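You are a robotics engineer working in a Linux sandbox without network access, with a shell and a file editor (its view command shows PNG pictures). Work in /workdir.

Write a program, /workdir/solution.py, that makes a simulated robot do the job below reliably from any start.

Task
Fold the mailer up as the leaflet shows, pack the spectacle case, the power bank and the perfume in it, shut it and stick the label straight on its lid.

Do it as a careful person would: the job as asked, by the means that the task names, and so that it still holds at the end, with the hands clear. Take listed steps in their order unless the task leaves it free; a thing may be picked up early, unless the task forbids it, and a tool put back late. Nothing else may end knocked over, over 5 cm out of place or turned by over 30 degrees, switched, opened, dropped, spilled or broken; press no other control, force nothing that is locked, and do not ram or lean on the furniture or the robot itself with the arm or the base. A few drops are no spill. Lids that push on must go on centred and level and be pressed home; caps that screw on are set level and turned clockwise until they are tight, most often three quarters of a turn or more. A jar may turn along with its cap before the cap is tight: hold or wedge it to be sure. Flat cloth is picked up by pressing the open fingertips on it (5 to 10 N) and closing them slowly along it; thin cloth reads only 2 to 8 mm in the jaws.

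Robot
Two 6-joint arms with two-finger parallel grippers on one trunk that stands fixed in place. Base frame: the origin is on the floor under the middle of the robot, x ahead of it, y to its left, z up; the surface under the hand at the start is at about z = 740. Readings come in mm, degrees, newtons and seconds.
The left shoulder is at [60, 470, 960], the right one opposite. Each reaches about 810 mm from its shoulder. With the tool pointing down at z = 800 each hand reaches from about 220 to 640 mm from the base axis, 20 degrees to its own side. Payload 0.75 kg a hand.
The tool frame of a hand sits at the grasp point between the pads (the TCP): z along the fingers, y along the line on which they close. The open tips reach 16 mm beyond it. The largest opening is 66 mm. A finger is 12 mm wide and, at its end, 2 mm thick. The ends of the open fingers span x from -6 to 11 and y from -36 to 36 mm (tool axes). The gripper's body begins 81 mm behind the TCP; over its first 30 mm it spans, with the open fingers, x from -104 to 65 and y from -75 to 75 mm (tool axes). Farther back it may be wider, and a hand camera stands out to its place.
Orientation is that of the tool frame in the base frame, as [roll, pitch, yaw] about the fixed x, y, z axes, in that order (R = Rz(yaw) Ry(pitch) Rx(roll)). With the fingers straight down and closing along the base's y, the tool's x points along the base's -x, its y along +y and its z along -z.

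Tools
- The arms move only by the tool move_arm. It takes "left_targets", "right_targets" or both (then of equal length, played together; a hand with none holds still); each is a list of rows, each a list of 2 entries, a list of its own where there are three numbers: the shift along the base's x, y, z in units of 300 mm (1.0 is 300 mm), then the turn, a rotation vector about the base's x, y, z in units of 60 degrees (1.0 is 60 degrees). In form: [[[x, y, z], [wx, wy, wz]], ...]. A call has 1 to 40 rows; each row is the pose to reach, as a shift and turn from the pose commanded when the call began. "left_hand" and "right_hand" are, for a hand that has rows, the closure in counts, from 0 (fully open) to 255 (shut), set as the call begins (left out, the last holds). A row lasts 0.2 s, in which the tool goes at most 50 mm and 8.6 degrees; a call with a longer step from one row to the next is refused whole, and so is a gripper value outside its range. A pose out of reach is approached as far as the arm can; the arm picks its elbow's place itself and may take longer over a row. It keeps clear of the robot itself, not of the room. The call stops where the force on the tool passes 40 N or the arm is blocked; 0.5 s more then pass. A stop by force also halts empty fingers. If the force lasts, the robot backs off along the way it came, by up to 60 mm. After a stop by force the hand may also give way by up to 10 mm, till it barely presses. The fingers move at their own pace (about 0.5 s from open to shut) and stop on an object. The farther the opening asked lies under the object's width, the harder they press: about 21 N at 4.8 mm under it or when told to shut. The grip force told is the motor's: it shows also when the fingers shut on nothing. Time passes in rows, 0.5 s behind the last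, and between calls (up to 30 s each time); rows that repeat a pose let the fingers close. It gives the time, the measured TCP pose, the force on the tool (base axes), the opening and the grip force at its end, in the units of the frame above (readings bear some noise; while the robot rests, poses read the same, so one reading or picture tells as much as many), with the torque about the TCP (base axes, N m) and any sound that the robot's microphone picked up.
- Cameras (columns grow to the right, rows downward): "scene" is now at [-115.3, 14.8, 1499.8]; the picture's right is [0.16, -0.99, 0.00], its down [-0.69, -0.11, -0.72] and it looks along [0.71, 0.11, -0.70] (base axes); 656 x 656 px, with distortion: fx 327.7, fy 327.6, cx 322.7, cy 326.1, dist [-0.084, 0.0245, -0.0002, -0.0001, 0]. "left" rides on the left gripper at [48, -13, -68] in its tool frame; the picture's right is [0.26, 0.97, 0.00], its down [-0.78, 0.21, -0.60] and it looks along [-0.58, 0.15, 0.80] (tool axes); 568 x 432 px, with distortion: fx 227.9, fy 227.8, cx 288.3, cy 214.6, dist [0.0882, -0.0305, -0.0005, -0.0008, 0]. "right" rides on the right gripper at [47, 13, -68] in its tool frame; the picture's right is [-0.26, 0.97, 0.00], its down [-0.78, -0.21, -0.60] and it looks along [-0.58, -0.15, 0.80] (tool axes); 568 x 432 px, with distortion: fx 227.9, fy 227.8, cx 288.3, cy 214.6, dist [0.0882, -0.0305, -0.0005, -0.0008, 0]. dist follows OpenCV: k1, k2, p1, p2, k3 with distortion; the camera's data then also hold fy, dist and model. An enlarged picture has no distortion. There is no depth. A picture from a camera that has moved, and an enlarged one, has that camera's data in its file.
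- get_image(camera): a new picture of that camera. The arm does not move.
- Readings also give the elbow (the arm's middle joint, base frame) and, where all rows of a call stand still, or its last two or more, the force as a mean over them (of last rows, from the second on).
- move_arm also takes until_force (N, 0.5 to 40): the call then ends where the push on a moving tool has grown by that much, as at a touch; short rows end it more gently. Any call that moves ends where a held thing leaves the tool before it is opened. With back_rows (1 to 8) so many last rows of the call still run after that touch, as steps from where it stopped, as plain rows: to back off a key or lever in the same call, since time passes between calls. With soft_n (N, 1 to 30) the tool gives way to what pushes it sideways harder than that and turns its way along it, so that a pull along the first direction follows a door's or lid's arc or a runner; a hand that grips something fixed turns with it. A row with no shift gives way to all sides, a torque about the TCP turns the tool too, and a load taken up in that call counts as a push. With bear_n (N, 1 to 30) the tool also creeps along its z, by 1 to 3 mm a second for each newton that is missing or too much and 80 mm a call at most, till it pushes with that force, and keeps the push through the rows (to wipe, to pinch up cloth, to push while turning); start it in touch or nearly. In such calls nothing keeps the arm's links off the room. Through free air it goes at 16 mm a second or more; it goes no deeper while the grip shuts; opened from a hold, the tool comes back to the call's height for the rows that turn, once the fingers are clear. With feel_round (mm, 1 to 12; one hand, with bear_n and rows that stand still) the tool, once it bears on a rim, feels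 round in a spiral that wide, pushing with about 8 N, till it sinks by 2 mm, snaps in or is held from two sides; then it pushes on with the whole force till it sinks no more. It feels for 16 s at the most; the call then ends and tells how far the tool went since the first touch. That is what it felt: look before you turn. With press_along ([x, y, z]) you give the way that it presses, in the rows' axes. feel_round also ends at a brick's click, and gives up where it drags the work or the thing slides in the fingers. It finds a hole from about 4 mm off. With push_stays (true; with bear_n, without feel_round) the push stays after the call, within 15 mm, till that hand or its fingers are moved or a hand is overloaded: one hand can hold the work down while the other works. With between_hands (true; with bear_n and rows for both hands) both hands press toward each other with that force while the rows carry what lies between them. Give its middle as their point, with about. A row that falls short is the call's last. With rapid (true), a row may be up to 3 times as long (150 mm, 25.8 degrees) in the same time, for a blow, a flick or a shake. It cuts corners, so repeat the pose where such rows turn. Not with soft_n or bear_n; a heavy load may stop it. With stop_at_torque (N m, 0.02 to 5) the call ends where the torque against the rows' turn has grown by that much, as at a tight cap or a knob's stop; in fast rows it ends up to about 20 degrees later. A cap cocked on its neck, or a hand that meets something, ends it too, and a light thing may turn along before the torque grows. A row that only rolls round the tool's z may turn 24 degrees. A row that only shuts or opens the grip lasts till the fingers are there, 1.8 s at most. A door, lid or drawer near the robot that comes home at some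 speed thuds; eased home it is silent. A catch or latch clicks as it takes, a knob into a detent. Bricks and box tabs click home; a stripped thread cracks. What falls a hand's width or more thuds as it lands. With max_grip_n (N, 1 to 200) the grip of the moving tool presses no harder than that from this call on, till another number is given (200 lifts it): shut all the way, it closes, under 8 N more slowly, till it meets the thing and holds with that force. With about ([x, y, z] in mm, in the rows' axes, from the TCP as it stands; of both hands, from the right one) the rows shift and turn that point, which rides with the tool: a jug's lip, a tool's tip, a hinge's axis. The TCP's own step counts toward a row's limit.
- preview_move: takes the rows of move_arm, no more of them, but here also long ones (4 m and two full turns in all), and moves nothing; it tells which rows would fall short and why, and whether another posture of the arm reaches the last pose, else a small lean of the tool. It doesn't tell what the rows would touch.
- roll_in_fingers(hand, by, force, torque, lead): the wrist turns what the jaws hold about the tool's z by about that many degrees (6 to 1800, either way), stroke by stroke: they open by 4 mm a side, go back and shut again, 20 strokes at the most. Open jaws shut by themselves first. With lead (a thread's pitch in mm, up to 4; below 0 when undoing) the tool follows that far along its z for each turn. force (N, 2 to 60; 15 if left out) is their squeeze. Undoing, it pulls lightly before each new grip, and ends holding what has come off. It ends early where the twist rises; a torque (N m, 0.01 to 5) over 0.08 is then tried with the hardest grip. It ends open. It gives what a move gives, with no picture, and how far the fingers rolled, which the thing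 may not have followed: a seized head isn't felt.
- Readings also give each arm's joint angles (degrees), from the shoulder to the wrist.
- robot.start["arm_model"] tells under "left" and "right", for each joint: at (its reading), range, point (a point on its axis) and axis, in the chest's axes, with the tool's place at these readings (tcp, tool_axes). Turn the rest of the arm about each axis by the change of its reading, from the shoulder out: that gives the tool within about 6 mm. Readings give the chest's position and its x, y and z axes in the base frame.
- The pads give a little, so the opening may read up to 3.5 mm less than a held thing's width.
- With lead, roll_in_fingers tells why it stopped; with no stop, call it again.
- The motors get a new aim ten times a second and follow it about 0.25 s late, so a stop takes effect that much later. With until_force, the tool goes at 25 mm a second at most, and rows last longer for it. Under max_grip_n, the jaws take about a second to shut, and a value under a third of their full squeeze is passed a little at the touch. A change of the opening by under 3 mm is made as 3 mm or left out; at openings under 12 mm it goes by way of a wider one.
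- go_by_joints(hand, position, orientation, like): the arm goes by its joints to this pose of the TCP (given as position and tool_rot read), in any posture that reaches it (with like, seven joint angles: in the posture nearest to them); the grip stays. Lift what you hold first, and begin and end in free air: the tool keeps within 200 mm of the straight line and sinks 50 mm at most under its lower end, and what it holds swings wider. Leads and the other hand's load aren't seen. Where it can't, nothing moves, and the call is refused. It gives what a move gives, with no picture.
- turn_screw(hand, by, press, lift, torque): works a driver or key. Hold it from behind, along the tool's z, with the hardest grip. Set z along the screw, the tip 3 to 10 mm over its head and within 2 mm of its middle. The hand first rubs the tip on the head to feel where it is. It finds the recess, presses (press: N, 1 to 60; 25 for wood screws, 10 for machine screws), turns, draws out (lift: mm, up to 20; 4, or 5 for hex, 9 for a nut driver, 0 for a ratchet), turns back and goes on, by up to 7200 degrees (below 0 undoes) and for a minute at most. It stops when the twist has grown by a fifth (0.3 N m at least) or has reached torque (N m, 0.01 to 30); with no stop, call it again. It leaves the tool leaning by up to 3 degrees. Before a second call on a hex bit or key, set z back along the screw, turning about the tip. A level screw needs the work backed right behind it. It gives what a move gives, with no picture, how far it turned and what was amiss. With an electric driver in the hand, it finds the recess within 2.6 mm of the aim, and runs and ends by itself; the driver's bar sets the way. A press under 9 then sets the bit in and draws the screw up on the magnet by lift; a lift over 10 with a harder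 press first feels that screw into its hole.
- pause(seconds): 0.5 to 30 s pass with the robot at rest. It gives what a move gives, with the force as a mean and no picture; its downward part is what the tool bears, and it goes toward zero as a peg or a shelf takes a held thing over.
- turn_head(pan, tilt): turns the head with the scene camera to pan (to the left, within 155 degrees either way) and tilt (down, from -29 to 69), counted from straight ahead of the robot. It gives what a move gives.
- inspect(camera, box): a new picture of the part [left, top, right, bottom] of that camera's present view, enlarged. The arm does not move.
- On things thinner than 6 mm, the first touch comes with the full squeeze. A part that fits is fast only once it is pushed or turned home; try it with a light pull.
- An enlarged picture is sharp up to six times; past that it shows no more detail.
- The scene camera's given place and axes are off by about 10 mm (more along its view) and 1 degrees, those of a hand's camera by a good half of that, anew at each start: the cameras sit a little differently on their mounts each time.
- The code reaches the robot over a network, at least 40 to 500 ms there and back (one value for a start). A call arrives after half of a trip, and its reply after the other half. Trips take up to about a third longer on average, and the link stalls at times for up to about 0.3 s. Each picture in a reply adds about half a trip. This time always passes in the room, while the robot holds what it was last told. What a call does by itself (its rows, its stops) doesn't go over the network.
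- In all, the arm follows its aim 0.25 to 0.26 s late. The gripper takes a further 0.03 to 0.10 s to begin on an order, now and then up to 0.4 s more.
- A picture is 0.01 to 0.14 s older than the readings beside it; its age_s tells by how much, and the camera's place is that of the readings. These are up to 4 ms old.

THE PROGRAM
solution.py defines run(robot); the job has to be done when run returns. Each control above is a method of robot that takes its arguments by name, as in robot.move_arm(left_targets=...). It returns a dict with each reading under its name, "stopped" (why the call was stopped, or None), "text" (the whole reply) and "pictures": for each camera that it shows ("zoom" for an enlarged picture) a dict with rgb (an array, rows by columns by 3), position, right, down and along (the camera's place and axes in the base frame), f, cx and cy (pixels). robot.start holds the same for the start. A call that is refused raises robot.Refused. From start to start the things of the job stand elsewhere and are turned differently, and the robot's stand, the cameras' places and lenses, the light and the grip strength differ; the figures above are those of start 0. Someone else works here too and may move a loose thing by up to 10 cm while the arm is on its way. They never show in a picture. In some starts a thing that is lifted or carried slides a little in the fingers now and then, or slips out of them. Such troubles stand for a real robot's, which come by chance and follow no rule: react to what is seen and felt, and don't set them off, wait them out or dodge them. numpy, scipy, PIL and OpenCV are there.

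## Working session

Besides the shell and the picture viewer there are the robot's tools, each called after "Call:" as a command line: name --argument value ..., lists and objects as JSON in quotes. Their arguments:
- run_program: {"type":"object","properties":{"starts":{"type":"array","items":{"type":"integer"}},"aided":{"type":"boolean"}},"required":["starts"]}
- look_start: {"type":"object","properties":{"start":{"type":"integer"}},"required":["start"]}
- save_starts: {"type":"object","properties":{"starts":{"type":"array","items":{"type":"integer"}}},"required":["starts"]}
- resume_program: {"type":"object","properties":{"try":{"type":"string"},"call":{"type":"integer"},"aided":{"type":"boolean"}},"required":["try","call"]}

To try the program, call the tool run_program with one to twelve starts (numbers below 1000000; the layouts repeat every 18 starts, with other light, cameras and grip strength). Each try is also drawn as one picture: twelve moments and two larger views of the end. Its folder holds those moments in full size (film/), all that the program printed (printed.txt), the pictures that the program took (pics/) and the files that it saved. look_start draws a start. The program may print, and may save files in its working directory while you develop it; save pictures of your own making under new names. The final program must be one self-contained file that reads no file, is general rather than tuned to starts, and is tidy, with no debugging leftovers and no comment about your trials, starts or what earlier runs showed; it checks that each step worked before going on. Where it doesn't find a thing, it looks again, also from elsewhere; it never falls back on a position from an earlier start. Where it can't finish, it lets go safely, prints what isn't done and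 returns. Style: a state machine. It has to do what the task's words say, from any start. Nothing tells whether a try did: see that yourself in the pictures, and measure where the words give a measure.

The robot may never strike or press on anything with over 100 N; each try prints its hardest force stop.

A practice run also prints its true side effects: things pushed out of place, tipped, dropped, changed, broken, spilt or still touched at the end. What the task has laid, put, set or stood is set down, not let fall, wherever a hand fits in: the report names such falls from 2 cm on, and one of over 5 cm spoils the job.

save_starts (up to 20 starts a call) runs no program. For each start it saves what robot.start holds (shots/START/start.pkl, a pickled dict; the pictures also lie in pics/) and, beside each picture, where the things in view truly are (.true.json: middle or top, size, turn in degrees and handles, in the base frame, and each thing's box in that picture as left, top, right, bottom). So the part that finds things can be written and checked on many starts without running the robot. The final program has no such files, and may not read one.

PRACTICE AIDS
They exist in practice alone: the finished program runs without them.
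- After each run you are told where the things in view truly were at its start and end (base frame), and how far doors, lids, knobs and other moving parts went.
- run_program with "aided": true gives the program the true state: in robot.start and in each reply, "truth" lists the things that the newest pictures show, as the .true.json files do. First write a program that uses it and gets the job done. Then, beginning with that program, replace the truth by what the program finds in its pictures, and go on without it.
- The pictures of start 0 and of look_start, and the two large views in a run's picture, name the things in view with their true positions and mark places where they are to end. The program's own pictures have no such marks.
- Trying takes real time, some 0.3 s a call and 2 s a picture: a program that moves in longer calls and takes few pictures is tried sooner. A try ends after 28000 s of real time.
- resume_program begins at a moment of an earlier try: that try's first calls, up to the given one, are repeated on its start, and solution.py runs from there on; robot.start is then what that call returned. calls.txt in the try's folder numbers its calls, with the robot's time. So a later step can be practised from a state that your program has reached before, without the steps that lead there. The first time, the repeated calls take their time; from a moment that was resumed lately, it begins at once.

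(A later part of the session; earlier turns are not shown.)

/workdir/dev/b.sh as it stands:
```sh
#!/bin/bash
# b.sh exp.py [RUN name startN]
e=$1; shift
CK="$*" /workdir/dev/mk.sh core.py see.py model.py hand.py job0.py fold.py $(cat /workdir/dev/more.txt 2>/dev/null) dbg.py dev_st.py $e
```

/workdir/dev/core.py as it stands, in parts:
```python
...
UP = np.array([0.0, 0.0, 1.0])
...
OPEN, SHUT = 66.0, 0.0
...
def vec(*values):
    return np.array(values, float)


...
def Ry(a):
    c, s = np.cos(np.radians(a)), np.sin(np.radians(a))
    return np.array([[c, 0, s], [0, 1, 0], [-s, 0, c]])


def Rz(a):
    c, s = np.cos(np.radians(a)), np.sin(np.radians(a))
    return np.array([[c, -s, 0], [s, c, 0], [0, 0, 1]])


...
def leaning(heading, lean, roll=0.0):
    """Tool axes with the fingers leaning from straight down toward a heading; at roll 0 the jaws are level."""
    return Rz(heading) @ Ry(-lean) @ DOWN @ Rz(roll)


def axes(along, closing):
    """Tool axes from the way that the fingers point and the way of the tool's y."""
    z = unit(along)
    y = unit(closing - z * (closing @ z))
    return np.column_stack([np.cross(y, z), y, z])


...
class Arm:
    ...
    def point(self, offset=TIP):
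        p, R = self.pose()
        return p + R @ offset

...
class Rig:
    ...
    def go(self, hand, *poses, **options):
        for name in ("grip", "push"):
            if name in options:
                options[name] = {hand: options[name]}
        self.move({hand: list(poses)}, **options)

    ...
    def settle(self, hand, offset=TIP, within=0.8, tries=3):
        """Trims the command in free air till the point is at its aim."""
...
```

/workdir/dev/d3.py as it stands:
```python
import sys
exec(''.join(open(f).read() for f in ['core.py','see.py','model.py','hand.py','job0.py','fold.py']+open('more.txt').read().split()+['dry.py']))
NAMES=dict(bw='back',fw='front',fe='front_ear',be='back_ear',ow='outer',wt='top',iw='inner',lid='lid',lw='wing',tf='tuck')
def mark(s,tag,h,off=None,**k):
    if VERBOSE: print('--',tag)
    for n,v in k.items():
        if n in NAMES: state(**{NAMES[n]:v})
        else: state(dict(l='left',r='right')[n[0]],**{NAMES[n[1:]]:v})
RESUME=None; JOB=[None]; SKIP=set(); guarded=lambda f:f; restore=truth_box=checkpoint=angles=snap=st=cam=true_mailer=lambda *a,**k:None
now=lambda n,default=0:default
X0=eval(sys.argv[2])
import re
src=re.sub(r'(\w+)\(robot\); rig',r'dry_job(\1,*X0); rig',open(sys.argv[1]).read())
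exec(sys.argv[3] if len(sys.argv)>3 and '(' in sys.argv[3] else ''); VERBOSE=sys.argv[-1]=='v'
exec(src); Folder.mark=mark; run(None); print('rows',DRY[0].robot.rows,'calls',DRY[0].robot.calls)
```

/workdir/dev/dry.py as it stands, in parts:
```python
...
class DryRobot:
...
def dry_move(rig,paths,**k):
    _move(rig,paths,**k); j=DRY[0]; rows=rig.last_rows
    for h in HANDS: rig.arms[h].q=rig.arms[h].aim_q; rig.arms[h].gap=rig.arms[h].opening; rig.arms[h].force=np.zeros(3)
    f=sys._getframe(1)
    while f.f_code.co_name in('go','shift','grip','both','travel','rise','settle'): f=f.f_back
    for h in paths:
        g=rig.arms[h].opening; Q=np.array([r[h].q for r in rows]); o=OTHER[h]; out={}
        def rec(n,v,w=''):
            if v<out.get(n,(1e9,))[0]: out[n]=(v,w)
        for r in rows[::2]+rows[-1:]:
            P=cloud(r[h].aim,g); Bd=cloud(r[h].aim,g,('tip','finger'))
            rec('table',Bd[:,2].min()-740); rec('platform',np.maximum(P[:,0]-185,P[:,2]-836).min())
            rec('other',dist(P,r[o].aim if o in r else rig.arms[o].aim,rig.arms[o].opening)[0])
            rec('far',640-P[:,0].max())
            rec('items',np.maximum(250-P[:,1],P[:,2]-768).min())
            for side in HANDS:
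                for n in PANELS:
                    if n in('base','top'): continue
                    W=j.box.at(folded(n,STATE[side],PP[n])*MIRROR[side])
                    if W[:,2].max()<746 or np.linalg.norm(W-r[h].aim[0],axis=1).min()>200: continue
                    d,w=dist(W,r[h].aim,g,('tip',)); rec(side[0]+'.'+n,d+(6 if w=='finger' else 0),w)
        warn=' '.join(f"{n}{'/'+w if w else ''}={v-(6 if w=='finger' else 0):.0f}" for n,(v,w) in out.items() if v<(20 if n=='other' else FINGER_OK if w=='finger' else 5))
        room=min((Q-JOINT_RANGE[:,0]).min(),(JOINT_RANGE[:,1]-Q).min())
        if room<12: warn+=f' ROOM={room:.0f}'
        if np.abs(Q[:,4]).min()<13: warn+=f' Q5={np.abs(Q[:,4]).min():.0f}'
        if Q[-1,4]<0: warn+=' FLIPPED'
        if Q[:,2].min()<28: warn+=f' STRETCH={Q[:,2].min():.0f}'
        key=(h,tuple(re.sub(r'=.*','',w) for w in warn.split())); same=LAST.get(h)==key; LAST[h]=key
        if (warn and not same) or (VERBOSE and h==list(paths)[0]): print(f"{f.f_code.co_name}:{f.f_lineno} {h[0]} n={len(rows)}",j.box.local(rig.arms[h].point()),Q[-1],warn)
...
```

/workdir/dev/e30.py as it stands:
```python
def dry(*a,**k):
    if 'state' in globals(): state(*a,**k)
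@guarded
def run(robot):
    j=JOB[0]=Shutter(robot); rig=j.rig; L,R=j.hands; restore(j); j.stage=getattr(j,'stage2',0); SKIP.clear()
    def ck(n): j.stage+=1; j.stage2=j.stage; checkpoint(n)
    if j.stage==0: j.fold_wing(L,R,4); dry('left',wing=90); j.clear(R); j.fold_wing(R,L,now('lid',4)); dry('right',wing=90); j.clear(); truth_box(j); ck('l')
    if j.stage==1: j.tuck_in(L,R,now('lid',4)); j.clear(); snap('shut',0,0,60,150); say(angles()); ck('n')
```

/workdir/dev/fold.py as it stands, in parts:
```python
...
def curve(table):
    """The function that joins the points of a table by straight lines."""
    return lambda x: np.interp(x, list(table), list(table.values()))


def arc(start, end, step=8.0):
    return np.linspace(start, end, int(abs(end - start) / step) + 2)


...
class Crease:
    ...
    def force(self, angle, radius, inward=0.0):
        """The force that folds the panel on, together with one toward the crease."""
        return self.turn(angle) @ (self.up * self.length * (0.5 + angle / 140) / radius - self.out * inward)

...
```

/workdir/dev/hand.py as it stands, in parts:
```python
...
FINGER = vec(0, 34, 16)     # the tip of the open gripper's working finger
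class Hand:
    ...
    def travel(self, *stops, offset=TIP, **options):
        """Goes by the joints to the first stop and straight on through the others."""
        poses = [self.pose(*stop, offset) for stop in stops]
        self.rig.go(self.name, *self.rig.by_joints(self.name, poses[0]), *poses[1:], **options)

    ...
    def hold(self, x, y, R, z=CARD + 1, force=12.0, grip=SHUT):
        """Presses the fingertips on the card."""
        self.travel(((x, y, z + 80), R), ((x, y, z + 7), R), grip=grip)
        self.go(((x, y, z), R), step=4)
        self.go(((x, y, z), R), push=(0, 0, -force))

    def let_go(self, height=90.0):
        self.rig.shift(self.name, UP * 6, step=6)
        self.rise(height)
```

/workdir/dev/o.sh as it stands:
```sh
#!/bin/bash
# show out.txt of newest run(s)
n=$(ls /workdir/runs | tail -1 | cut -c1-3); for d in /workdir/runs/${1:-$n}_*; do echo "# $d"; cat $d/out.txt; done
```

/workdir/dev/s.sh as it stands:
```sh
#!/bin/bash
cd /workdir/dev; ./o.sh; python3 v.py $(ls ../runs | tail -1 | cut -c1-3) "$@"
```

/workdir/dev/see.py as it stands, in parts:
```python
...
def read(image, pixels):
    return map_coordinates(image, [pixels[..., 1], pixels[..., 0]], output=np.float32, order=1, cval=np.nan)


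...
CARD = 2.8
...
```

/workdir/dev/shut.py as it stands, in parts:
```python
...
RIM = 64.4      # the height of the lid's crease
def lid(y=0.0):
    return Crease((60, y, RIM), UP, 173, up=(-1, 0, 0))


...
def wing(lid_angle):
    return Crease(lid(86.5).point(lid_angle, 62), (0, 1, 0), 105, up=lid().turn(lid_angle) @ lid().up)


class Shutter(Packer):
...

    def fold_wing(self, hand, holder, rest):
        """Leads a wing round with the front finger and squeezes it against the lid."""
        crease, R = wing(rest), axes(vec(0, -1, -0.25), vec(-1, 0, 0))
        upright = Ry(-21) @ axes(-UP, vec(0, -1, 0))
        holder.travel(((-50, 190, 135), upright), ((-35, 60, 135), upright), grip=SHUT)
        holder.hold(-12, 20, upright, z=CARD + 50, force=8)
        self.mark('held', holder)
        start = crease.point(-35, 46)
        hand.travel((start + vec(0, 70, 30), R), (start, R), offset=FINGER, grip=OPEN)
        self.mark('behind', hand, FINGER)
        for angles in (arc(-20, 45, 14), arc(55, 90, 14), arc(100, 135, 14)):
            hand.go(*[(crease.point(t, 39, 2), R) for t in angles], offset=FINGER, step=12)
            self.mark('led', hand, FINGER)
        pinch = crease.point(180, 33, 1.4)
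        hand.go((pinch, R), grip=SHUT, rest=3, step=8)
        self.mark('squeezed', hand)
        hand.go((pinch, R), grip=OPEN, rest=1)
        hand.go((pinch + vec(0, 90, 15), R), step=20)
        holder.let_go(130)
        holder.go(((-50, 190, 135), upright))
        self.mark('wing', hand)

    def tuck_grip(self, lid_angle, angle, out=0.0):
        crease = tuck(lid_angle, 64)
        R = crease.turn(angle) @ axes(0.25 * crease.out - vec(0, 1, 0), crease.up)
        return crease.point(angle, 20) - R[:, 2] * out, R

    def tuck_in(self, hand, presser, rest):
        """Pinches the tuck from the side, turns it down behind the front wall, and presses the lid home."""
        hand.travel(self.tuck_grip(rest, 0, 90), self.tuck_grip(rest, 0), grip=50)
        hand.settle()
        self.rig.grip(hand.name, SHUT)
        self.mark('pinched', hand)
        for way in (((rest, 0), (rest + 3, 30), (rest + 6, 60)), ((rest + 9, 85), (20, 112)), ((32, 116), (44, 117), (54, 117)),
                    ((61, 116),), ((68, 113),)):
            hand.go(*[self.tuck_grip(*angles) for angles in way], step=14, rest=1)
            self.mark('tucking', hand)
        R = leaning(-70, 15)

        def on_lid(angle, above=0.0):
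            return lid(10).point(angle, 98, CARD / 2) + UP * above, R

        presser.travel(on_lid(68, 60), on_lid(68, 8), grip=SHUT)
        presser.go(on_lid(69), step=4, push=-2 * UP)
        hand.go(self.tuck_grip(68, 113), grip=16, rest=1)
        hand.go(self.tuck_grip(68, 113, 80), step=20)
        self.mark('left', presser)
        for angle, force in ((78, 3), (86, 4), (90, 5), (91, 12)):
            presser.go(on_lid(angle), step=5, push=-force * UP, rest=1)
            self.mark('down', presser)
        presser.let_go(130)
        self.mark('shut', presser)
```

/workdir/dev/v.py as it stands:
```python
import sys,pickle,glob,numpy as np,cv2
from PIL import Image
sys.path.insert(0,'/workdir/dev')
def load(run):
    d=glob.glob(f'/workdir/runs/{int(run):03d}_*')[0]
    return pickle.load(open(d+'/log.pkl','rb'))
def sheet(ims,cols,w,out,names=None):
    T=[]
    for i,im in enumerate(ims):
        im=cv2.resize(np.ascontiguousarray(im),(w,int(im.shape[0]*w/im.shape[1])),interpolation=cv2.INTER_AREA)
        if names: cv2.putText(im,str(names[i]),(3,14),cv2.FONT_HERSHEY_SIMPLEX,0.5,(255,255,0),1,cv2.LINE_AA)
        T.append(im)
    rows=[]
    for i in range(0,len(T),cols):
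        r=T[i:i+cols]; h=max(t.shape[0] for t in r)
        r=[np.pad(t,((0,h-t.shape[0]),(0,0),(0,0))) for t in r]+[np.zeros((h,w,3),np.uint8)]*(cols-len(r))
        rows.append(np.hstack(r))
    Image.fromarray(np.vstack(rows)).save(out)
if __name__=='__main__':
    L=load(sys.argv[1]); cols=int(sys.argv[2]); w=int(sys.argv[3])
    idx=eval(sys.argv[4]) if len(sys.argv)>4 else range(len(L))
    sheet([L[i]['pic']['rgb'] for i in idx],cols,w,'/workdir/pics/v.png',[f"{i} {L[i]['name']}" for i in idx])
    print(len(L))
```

View /workdir/pics/v.png

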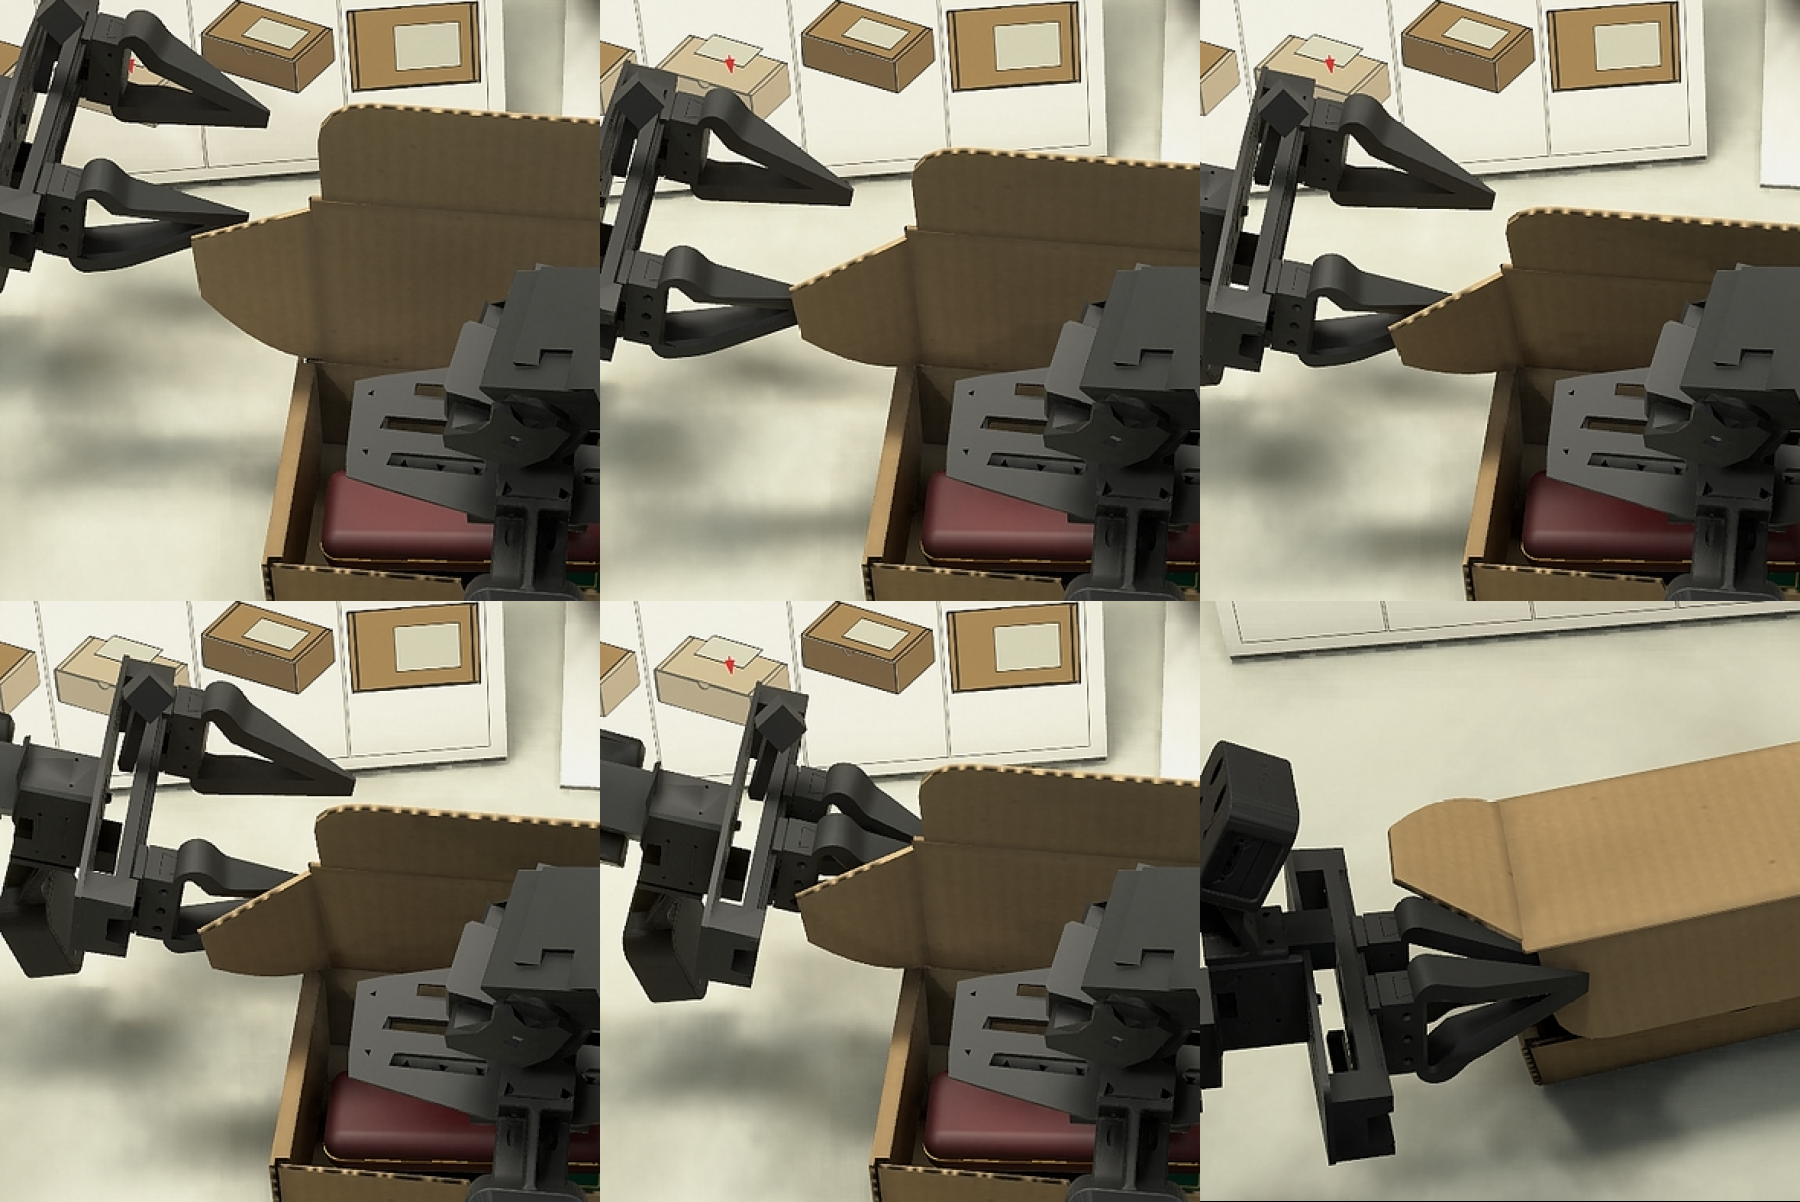

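```bash
cd /workdir/dev; python3 - <<'E'
s=open('shut.py').read()
a=s.index("    def fold_wing"); b=s.index("    def tuck_grip")
s=s[:a]+'''    def fold_wing(self, hand, holder, rest):
        """Leads a wing round with the front finger and squeezes it against the lid."""
        give, heading = curve({0: rest, 15: rest + 7, 60: rest + 7, 120: rest}), curve({20: 18, 110: 0})

        def stop(t):
            return wing(give(t)).point(t, 38, 2), Rz(heading(t)) @ axes(vec(0, -1, -0.25), vec(-1, 0, 0))

        upright = Ry(-21) @ axes(-UP, vec(0, -1, 0))
        holder.travel(((-50, 190, 135), upright), ((-35, 60, 135), upright), grip=SHUT)
        holder.hold(-12, 20, upright, z=CARD + 52, force=8)
        self.mark('held', holder)
        start, R = wing(rest).point(-42, 50), stop(0)[1]
        hand.travel((start + vec(10, 70, 30), R), (start, R), offset=FINGER, grip=OPEN)
        hand.settle(FINGER)
        self.mark('behind', hand, FINGER)
        for angles in (arc(-25, 20, 14), arc(30, 50, 14), arc(60, 90, 14), arc(100, 135, 14)):
            hand.go(*map(stop, angles), offset=FINGER, step=12, push=[wing(rest).force(t, 36) * (t > -10) for t in angles])
            self.mark('led', hand, FINGER)
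        pinch, R = wing(rest).point(180, 33, 1.4), stop(180)[1]
        hand.go((pinch, R), grip=SHUT, rest=3, step=8)
        self.mark('squeezed', hand)
        hand.go((pinch, R), grip=OPEN, rest=1)
        hand.go((pinch + vec(0, 110, 15), R), step=20)
        holder.let_go(130)
        holder.go(((-50, 190, 135), upright))
        self.mark('wing', hand, **{hand.name[0] + 'lw': 90})

'''+s[b:]
s=s.replace("point(lid_angle, 62), (0, 1, 0), 105","point(lid_angle, 56), (0, 1, 0), 105")
s=s.replace("""        hand.travel(self.tuck_grip(rest, 0, 90)""","""        presser.hold(-5, 95, leaning(-90, 35, 180), z=RIM + 2, force=9)
        self.mark('held', presser)
        hand.travel(self.tuck_grip(rest, 0, 90)""")
s=s.replace("""((61, 116),), ((68, 113),)):""","""((61, 116),), ((68, 112),), ((71, 101),)):""")
s=s.replace("""        presser.travel(on_lid(68, 60), on_lid(68, 8), grip=SHUT)
        presser.go(on_lid(69), step=4, push=-2 * UP)
        hand.go(self.tuck_grip(68, 113), grip=16, rest=1)
        hand.go(self.tuck_grip(68, 113, 80), step=20)
""","""        presser.let_go(160)
        self.mark('free', presser)
        presser.travel(on_lid(71, 60), on_lid(71, 8), grip=SHUT)
        presser.go(on_lid(72), step=4, push=-2 * UP)
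        hand.go(self.tuck_grip(71, 101), grip=16, rest=1)
        hand.go(self.tuck_grip(71, 101, 80), step=20)
""")
open('shut.py','w').write(s)
E
python3 d3.py e30.py 380,15,0 "state(back=89,front=90,lid=3,front_ear=90,back_ear=90,outer=90,top=90,inner=90)" | tail -30; ./b.sh e30.py 054 k start5
```

```text
fold_wing:1331 l n=4 [ 62.  61. 118.] [ 26.  41. 102. 102.  63.  38.] l.wing/rail=1
fold_wing:1331 r n=4 [ 62. -61. 118.] [ 29.  42.  98. 104.  61.  40.] r.wing/rail=1
tuck_in:1372 r n=3 [-38. -10.  73.] [ 58.  38.  79.   4.  48. -14.] r.wing/rail=-2
clear:863 r n=32 [ -20. -315.  160.] [ 18.   0. 122.  24.  54.   5.] r.tuck/rail=3
None
rows 479 calls 61
resume 054_start5 call 424
```

Call:
resume_program --try "054_start5" --call 424 --aided true

```text
start 5: the program ran to its end; ended at 674 s after 35 calls; force stops 1, the hardest at 52 N; side effects: lp label feed is still touched; picture: runs/056_start5/film.png
truly, at the start (base frame, mm): mailer middle [298.0, 5.0, 741.0], turned -68.0 degrees; spectacle case middle [339.0, 521.0, 753.0], turned 92.0 degrees; mailer inside top [302.0, 6.0, 743.0], turned -68.0 degrees; power bank middle [429.0, 335.0, 750.0], turned 102.0 degrees; perfume middle [271.0, 335.0, 753.0], turned -89.0 degrees; label middle [349.0, -355.0, 815.0], turned -51.0 degrees; mailer right outer wall middle [346.0, -116.0, 741.0], turned to -0.0 degrees (shut 90.0, open 0.0); mailer back wall middle [383.0, 38.0, 741.0], turned to -0.0 degrees (shut 90.0, open 0.0); mailer right back ear middle [426.0, -75.0, 741.0], turned to 0.0 degrees (shut 90.0, open 0.0); mailer right wall top middle [359.0, -148.0, 741.0], turned to 0.0 degrees (shut 90.0, open 0.0); mailer front wall middle [214.0, -28.0, 741.0], turned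 to 0.0 degrees (shut 90.0, open 0.0); mailer right front ear middle [260.0, -141.0, 741.0], turned to -0.0 degrees (shut 90.0, open 0.0); mailer right inner wall middle [372.0, -180.0, 741.0], turned to 0.0 degrees (shut 90.0, open 0.0); mailer right lid wing middle [506.0, -31.0, 741.0], turned to 0.0 degrees (shut 90.0, open 0.0); mailer lid middle [465.0, 71.0, 741.0], turned to -0.0 degrees (shut 90.0, open 0.0); mailer left back ear middle [336.0, 151.0, 741.0], turned to 0.0 degrees (shut 90.0, open 0.0)
truly, at the end (base frame, mm): mailer middle [376.0, 8.0, 741.0], turned -92.0 degrees; spectacle case middle [366.0, 19.0, 779.0], turned 90.0 degrees; power bank middle [382.0, 33.0, 753.0], turned -5.0 degrees; perfume middle [374.0, -29.0, 757.0], turned 177.0 degrees; label middle [349.0, -355.0, 815.0], turned -51.0 degrees; mailer front wall middle [317.0, 10.0, 773.0], turned to 89.4 degrees (shut 90.0, open 0.0); mailer left wall top middle [379.0, 103.0, 805.0], turned to 81.6 degrees (shut 90.0, open 0.0); mailer left inner wall middle [379.0, 100.0, 775.0], turned to 97.7 degrees (shut 90.0, open 0.0); mailer left outer wall middle [380.0, 107.0, 773.0], turned to 89.6 degrees (shut 90.0, open 0.0); mailer back wall middle [436.0, 6.0, 773.0], turned to 89.2 degrees (shut 90.0, open 0.0); mailer lid middle [432.0, 6.0, 862.0], turned to 4.5 degrees (shut 90.0, open 0.0); mailer left lid wing middle [412.0, 93.0, 861.0], turned to 93.3 degrees (shut 90.0, open 0.0); mailer right wall top middle [373.0, -87.0, 805.0], turned to 80.3 degrees (shut 90.0, open 0.0); mailer right inner wall middle [373.0, -83.0, 775.0], turned to 99.0 degrees (shut 90.0, open 0.0); mailer right outer wall middle [373.0, -90.0, 773.0], turned to 89.6 degrees (shut 90.0,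 open 0.0); mailer right lid wing middle [429.0, -104.0, 863.0], turned to 0.1 degrees (shut 90.0, open 0.0)
truly, parts that move: mailer right outer wall turns from 90 (shut) to 0 (open) degrees: -0 at the start, -0 to 89.6 on the way, 89.6 at the end; mailer back wall turns from 90 (shut) to 0 (open) degrees: -0 at the start, -0 to 91.2 on the way, 89.2 at the end; mailer right back ear turns from 90 (shut) to 0 (open) degrees: 0 at the start, 0 to 0 on the way, 0 at the end; mailer right wall top turns from 90 (shut) to 0 (open) degrees: 0 at the start, 0 to 80.3 on the way, 80.3 at the end; mailer front wall turns from 90 (shut) to 0 (open) degrees: 0 at the start, 0 to 89.4 on the way, 89.4 at the end; mailer right front ear turns from 90 (shut) to 0 (open) degrees: -0 at the start, -0 to 89.5 on the way, 89.5 at the end; mailer right inner wall turns from 90 (shut) to 0 (open) degrees: 0 at the start, 0 to 99 on the way, 99 at the end; mailer right lid wing turns from 90 (shut) to 0 (open) degrees: 0 at the start, 0 to 0.1 on the way, 0.1 at the end
```

```bash
cd /workdir/dev; ./s.sh 4 450 | sed 's/[a-z]*=-\?[0-9]*? //g'
```

```text
# /workdir/runs/056_start5
held r [-10.2  14.5  56.6] F [ 0.9 -1.6 15.3] g 0.0 bw=89 fw=89 liw=98 llw=6 low=90 lwt=82 lid=4 riw=99 row=90 rwt=80 [376.   8.  -2.] t 0
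behind l [ 89.1 123.6 122. ] F [ 0.8 -0.6  1.1] g 65.6 bw=89 fw=89 liw=98 llw=6 low=90 lwt=82 lid=4 riw=99 row=90 rwt=80 [376.   8.  -2.] t 0
led l [ 38.6 125.4 115.9] F [ 5.5  0.4 -4.4] g 65.3 bw=91 fw=89 liw=98 llw=24 low=90 lwt=82 lid=10 rfe=90 riw=99 row=90 rwt=80 [376.   8.  -2.] t 0
led l [ 20.9 115.6 114.1] F [-0.9  2.5  2. ] g 65.3 bw=91 fw=89 liw=98 llw=48 low=90 lwt=82 lid=10 rfe=90 riw=99 row=90 rwt=80 [376.   8.  -2.] t 0
led l [ 13.1  89.2 114.6] F [-2.5  3.2  0.5] g 65.5 bw=91 fw=89 liw=98 llw=93 low=90 lwt=82 lid=7 riw=99 row=90 rwt=80 [376.   8.  -2.] t 0
led l [ 29.3  65.1 119.5] F [-3.4  4.4  1.4] g 66.0 bw=90 fw=89 liw=98 llw=135 low=90 lwt=82 lid=3 riw=99 row=90 rwt=80 [376.   8.  -2.] t 0
squeezed l [ 57.8  59.7 120. ] F [4.4 0.4 0.2] g 6.0 bw=89 fw=89 liw=98 llw=172 low=90 lwt=82 lid=2 riw=99 row=90 rwt=80 [376.   8.  -2.] t 0
wing l [ 52.1 165.3 135. ] F [ 2.3 -1.  -2.9] g 66.0 liw=98 llw=93 low=90 lwt=82 lid=4 riw=99 row=90 rwt=80 [376.   8.  -2.] t 0
held l [-13.1  22.   51.4] F [ 1.2 -2.3 10.7] g 0.0 bw=89 fw=89 liw=98 llw=93 low=90 lwt=82 lid=4 riw=99 row=90 rwt=80 [376.   8.  -2.] t 0
   STOP 459 stopped in row 23 (right hand): the force on the tool passed its limit at 52 N (the readings are from after the stop); the commanded pose is now the measured on
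TROUBLE stopped in row 23 (right hand): the force on the tool passed its limit at 52 N (the readings are from after the stop); the commanded pose is now the measured one
real 103 robot 673.9 calls 459
9
```

View /workdir/pics/v.png

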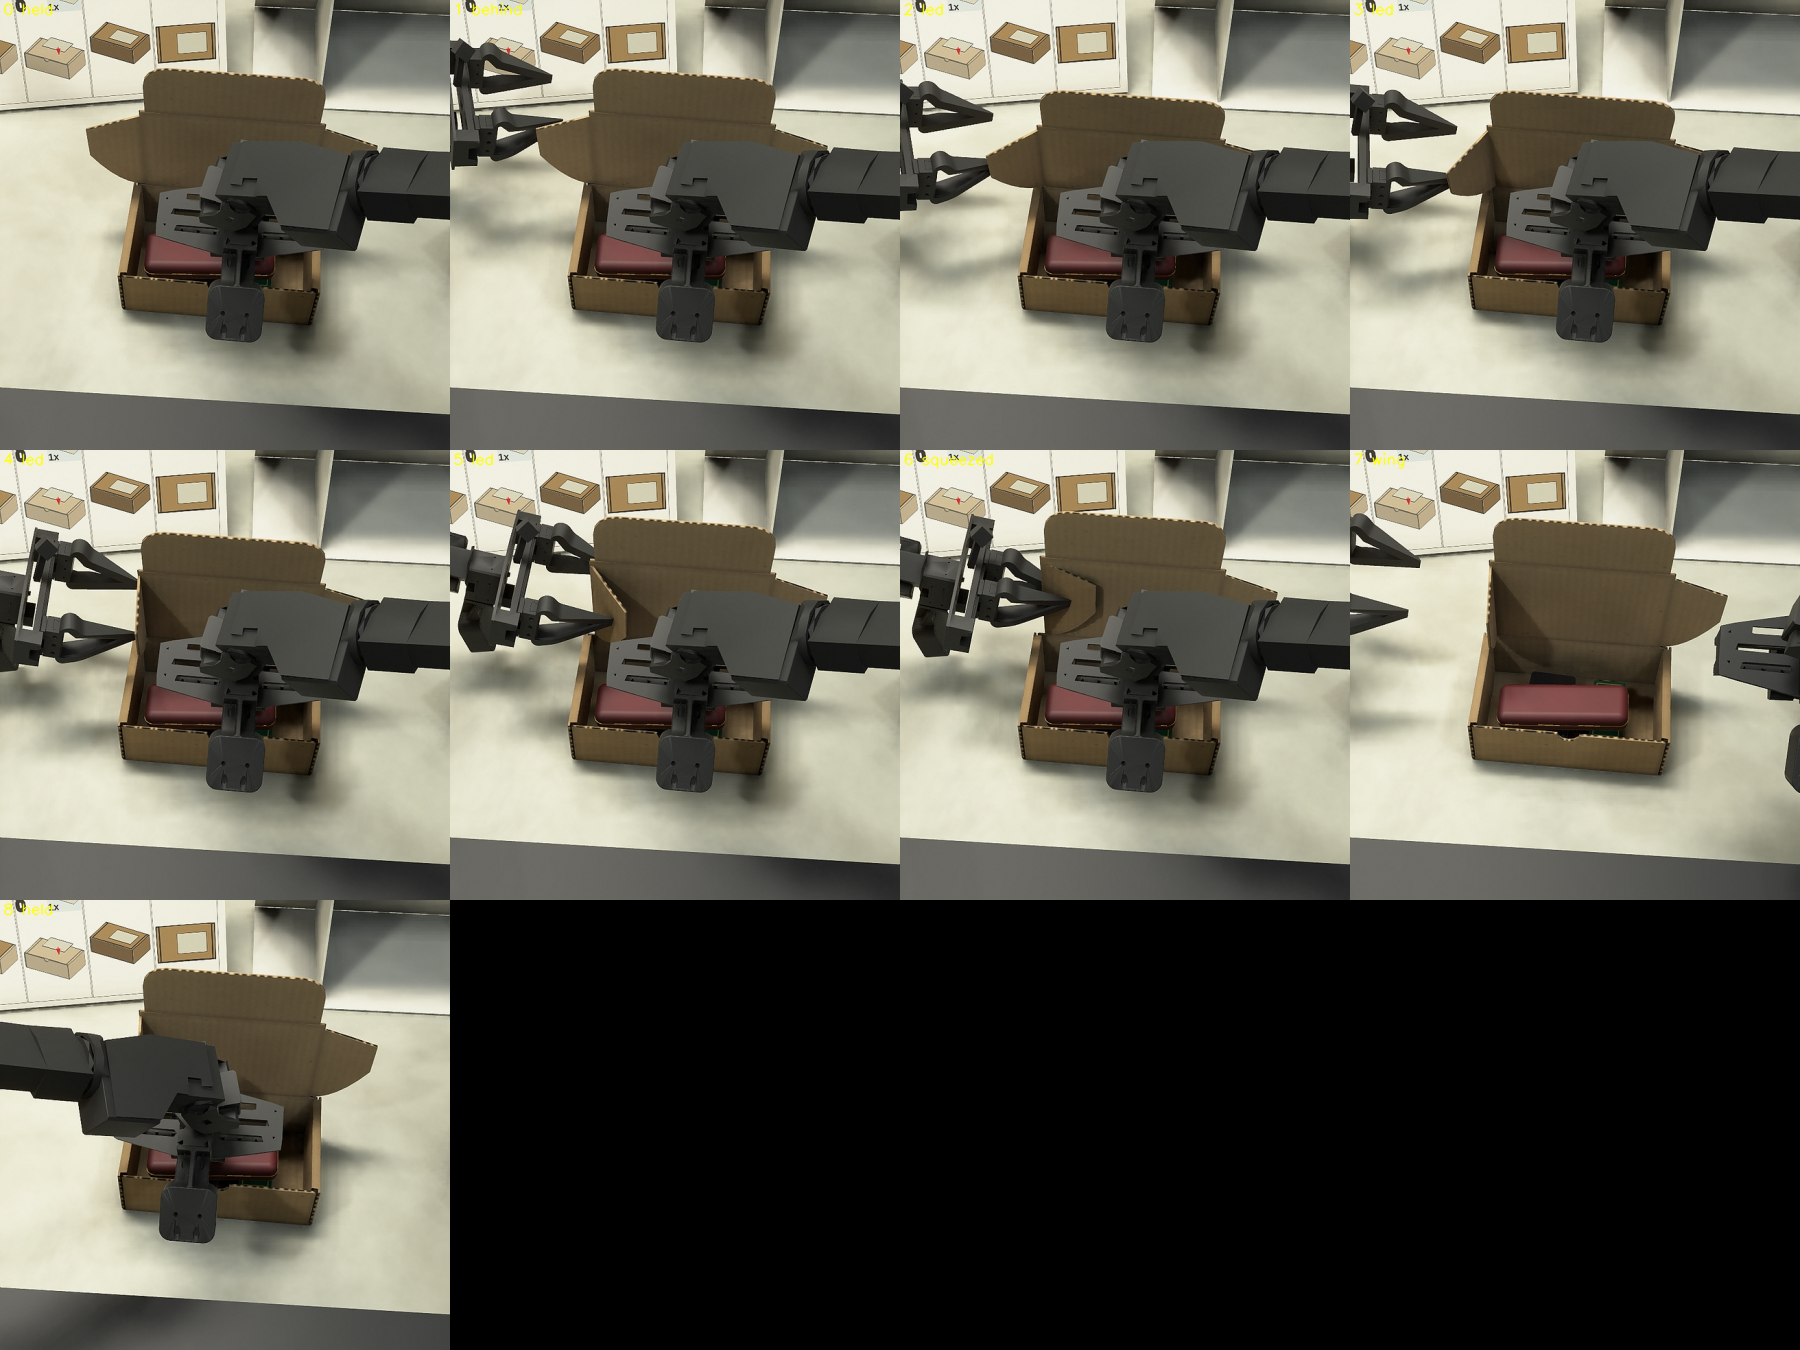

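```bash
cd /workdir/dev; python3 - <<'E'
s=open('shut.py').read()
a=s.index("    def fold_wing"); b=s.index("    def tuck_grip")
t=s[a:b].replace("vec(0, -1, -0.25), vec(-1, 0, 0)","vec(0, -1, -0.25), vec(1, 0, 0)").replace("FINGER","INNER")
open('shut.py','w').write(s[:a]+t+s[b:])
s=open('dry.py').read()
s=s.replace("            rec('items',","            rec('feeder',np.maximum(P[:,1]+215,P[:,2]-820).min())\n            rec('items',")
open('dry.py','w').write(s)
E
python3 d3.py e30.py 380,15,0 "state(back=89,front=90,lid=3,front_ear=90,back_ear=90,outer=90,top=90,inner=90)" | tail -30; ./b.sh e30.py 054 k start5
```

```text
fold_wing:1331 l n=4 [ 62.  61. 118.] [  26.   41.  102.  102.   63. -142.] l.wing/rail=1
fold_wing:1327 r n=28 [ 122. -134.  123.] [  22.   38.  106.  116.   56. -147.] feeder=-0
fold_wing:1331 r n=4 [ 62. -61. 118.] [  29.   42.   98.  104.   61. -140.] r.wing/rail=1
tuck_in:1372 r n=3 [-38. -10.  73.] [ 58.  38.  79.   4.  48. -14.] r.wing/rail=-2
clear:863 r n=32 [ -20. -315.  160.] [ 18.   0. 122.  24.  54.   5.] r.tuck/rail=3
None
rows 467 calls 60
resume 054_start5 call 424
```

```bash
cd /workdir/dev; sed -i 's/vec(0, -1, -0.25), vec(1, 0, 0)/vec(0, -1, -0.42), vec(1, 0, 0)/' shut.py
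python3 d3.py e30.py 380,15,0 "state(back=89,front=90,lid=3,front_ear=90,back_ear=90,outer=90,top=90,inner=90)" | tail -30; ./b.sh e30.py 054 k start5
```

```text
fold_wing:1331 l n=4 [ 62.  61. 118.] [  27.   37.  101.   94.   55. -133.] l.wing/rail=-1
fold_wing:1331 r n=4 [ 62. -61. 118.] [  31.   39.   97.   95.   53. -131.] r.wing/rail=-1
tuck_in:1372 r n=3 [-38. -10.  73.] [ 58.  38.  79.   4.  48. -14.] r.wing/rail=-2
clear:863 r n=32 [ -20. -315.  160.] [ 18.   0. 122.  24.  54.   5.] r.tuck/rail=3
None
rows 460 calls 60
resume 054_start5 call 424
```

Call:
resume_program --try "054_start5" --call 424 --aided true

```text
start 5: the program ran to its end; ended at 758 s after 104 calls; force stops 0; side effects: none; picture: runs/057_start5/film.png
truly, at the start (base frame, mm): mailer middle [298.0, 5.0, 741.0], turned -68.0 degrees; spectacle case middle [339.0, 521.0, 753.0], turned 92.0 degrees; mailer inside top [302.0, 6.0, 743.0], turned -68.0 degrees; power bank middle [429.0, 335.0, 750.0], turned 102.0 degrees; perfume middle [271.0, 335.0, 753.0], turned -89.0 degrees; label middle [349.0, -355.0, 815.0], turned -51.0 degrees; mailer right outer wall middle [346.0, -116.0, 741.0], turned to -0.0 degrees (shut 90.0, open 0.0); mailer back wall middle [383.0, 38.0, 741.0], turned to -0.0 degrees (shut 90.0, open 0.0); mailer right back ear middle [426.0, -75.0, 741.0], turned to 0.0 degrees (shut 90.0, open 0.0); mailer right wall top middle [359.0, -148.0, 741.0], turned to 0.0 degrees (shut 90.0, open 0.0); mailer front wall middle [214.0, -28.0, 741.0], turned to 0.0 degrees (shut 90.0, open 0.0); mailer right front ear middle [260.0, -141.0, 741.0], turned to -0.0 degrees (shut 90.0, open 0.0); mailer right inner wall middle [372.0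, -180.0, 741.0], turned to 0.0 degrees (shut 90.0, open 0.0); mailer right lid wing middle [506.0, -31.0, 741.0], turned to 0.0 degrees (shut 90.0, open 0.0); mailer lid middle [465.0, 71.0, 741.0], turned to -0.0 degrees (shut 90.0, open 0.0); mailer left back ear middle [336.0, 151.0, 741.0], turned to 0.0 degrees (shut 90.0, open 0.0)
truly, at the end (base frame, mm): mailer middle [382.0, 6.0, 741.0], turned -93.0 degrees; spectacle case middle [373.0, 7.0, 780.0], turned 86.0 degrees; power bank middle [388.0, 30.0, 753.0], turned -7.0 degrees; perfume middle [378.0, -33.0, 756.0], turned 176.0 degrees; label middle [349.0, -355.0, 815.0], turned -51.0 degrees; label feeder middle [388.0, -324.0, 777.0], turned -51.0 degrees; mailer left wall top middle [387.0, 101.0, 805.0], turned to 81.6 degrees (shut 90.0, open 0.0); mailer left lid wing middle [384.0, 90.0, 819.0], turned to 95.6 degrees (shut 90.0, open 0.0); mailer left outer wall middle [388.0, 104.0, 773.0], turned to 89.6 degrees (shut 90.0, open 0.0); mailer left inner wall middle [387.0, 97.0, 774.0], turned to 97.7 degrees (shut 90.0, open 0.0); mailer right wall top middle [376.0, -89.0, 805.0], turned to 80.3 degrees (shut 90.0, open 0.0); mailer right lid wing middle [374.0, -80.0, 819.0], turned to 91.8 degrees (shut 90.0, open 0.0); mailer right outer wall middle [376.0, -93.0, 773.0], turned to 89.6 degrees (shut 90.0, open 0.0); mailer right front ear middle [344.0, -88.0, 771.0], turned to 89.5 degrees (shut 90.0, open 0.0); mailer right inner wall middle [377.0, -86.0, 775.0], turned to 98.9 degrees (shut 90.0, open 0.0); mailer tuck flap middle [319.0, 9.0, 867.0], turned to 44.0 degrees (shut 90.0, open 0.0)
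truly, parts that move: mailer right outer wall turns from 90 (shut) to 0 (open) degrees: -0 at the start, -0 to 90.4 on the way, 89.6 at the end; mailer back wall turns from 90 (shut) to 0 (open) degrees: -0 at the start, -0 to 91.2 on the way, 91.2 at the end; mailer right back ear turns from 90 (shut) to 0 (open) degrees: 0 at the start, 0 to 0 on the way, 0 at the end; mailer right wall top turns from 90 (shut) to 0 (open) degrees: 0 at the start, 0 to 80.3 on the way, 80.3 at the end; mailer front wall turns from 90 (shut) to 0 (open) degrees: 0 at the start, 0 to 91.2 on the way, 91 at the end; mailer right front ear turns from 90 (shut) to 0 (open) degrees: -0 at the start, -0 to 90 on the way, 89.5 at the end; mailer right inner wall turns from 90 (shut) to 0 (open) degrees: 0 at the start, 0 to 99 on the way, 98.9 at the end; mailer right lid wing turns from 90 (shut) to 0 (open) degrees: 0 at the start, 0 to 172 on the way, 91.8 at the end
```

```bash
cd /workdir/dev; ./s.sh 4 450 "range(16,32)" | sed 's/[a-z]*=-\?[0-9]*? //g; s/\(liw\|low\|lwt\|riw\|row\|rwt\|lfe\|rfe\)=[0-9]* //g' | tail -32
```

```text
led l [ 29.4  63.7 120.4] F [-4.1  3.8  1.1] g 66.0 bw=89 fw=89 llw=133 lid=2 [376.   8.  -2.] t 0
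squeezed l [ 57.8  58.3 119.9] F [ 4.4 -0.5  0.6] g 6.0 bw=89 fw=89 llw=172 lid=2 [376.   8.  -2.] t 0
wing l [ 54.2 164.9 133.2] F [ 3.3 -1.6 -3.1] g 66.0 llw=93 lid=5 [376.   8.  -2.] t 0
held l [-12.1  22.3  51.4] F [ 2.1 -2.  10.6] g 0.0 bw=89 fw=89 llw=93 lid=5 [376.   8.  -2.] t 0
behind r [ 87.5 124.4 119.5] F [ 2.2 -1.2 -2.2] g 66.0 bw=89 fw=89 llw=93 lid=5 [376.   8.  -2.] t 0
led r [ 37.7 126.3 114.8] F [ 5.4 -1.4 -2.3] g 65.5 bw=91 fw=89 llw=93 lid=12 rlw=18 [376.   8.  -2.] t 0
led r [ 22.1 116.  111.6] F [-1.6  4.5  1.6] g 65.6 bw=91 fw=89 llw=93 lid=11 rlw=40 [376.   8.  -2.] t 0
led r [ 13.   91.6 114.6] F [-2.8  3.6  2.2] g 66.0 bw=91 fw=89 llw=93 lid=9 rlw=86 [376.   8.  -2.] t 0
led r [ 30.   64.9 119.8] F [-4.2  4.2  0.7] g 66.0 bw=89 fw=89 llw=93 lid=2 rlw=136 [376.   8.  -2.] t 0
squeezed r [ 58.2  60.  120.5] F [ 3.8  1.6 -0.4] g 5.6 bw=88 fw=89 llw=93 rlw=172 [376.   8.  -2.] t 0
wing r [ 51.7 167.1 134.1] F [ 2.8 -1.1 -1.7] g 66.0 llw=93 lid=3 rlw=92 [376.   8.  -2.] t 0
box [379.2  14.   -0.9] llw=93 lid=3 rlw=92 rwt=80
## checkpoint l 483 697.5
held r [-10.5  97.8  66.3] F [-5.3  4.9 20.4] g 0.0 bw=89 fw=89 llw=93 lid=3 rlw=92 [376.   8.  -2.] t 0
pinched l [ 54.2  63.5 204. ] F [-2.8  1.2  1.9] g 2.0 bw=89 fw=90 llw=93 lid=3 rlw=92 [376.   8.  -2.] t 0
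tucking l [ 23.2  63.9 188.4] F [-0.1  0.4  0.4] g 2.0 bw=89 fw=90 llw=93 lid=8 rlw=92 tf=60 [377.   8.  -2.] t 0
tucking l [  0.1  62.9 155. ] F [ 1.4  2.  -0.3] g 3.4 fw=90 llw=125 lid=28 rlw=92 tf=94 [386.   7.  -6.] t 0
tucking l [-42.7  63.1 106.9] F [0.9 0.  1.1] g 4.4 fw=90 llw=126 lid=60 rlw=92 tf=95 [384.  10.  -4.] t 3
tucking l [-43.8  64.7  99. ] F [-0.9  2.5  2.9] g 4.9 fw=90 llw=128 lid=62 rlw=92 tf=97 [383.  10.  -4.] t 2
tucking l [-43.4  67.4  90.5] F [-0.8  6.7  7.4] g 5.4 fw=91 llw=132 lid=64 rlw=92 tf=98 [384.  10.  -4.] t 0
tucking l [-47.   67.6  82.6] F [-3.7  9.4  6.9] g 3.1 fw=91 llw=140 lid=68 rlw=92 tf=96 [383.  10.  -3.] t 0
free r [ -4.2  96.  147. ] F [-0.2 -0.3 -2. ] g 0.0 fw=91 llw=140 lid=68 rlw=92 tf=96 [384.   6.  -3.] t 3
left r [-31.9   8.8  95.7] F [ 1.3 -2.2  3.4] g 0.0 fw=91 llw=149 lid=74 rlw=92 tf=55 [383.   6.  -3.] t 0
down r [-35.    9.7  83.5] F [ 0.7 -1.3  4.1] g 0.0 fw=91 llw=158 lid=81 rlw=92 tf=55 [382.   6.  -3.] t 0
down r [-36.2  10.2  73.1] F [ 1.2 -0.3 11.6] g 0.0 fw=91 llw=164 lid=87 rlw=92 tf=43 [382.   6.  -3.] t 0
down r [-36.3  10.2  72.3] F [-1.7  5.1 19.1] g 0.0 fw=91 llw=165 lid=87 rlw=92 tf=37 [382.   6.  -3.] t 0
down r [-36.2  10.3  72. ] F [-1.9  5.8 26.2] g 0.0 fw=91 llw=165 lid=87 rlw=92 tf=32 [382.   6.  -3.] t 0
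shut r [-35.8   8.9 111. ] F [ 1.2 -1.  -2.6] g 0.0 fw=91 llw=138 lid=66 rlw=92 tf=44 [382.   6.  -3.] t 0
llw=96 lid=53 rlw=92 tf=44
## checkpoint n 528 757.7
real 288 robot 757.7 calls 528
33
```

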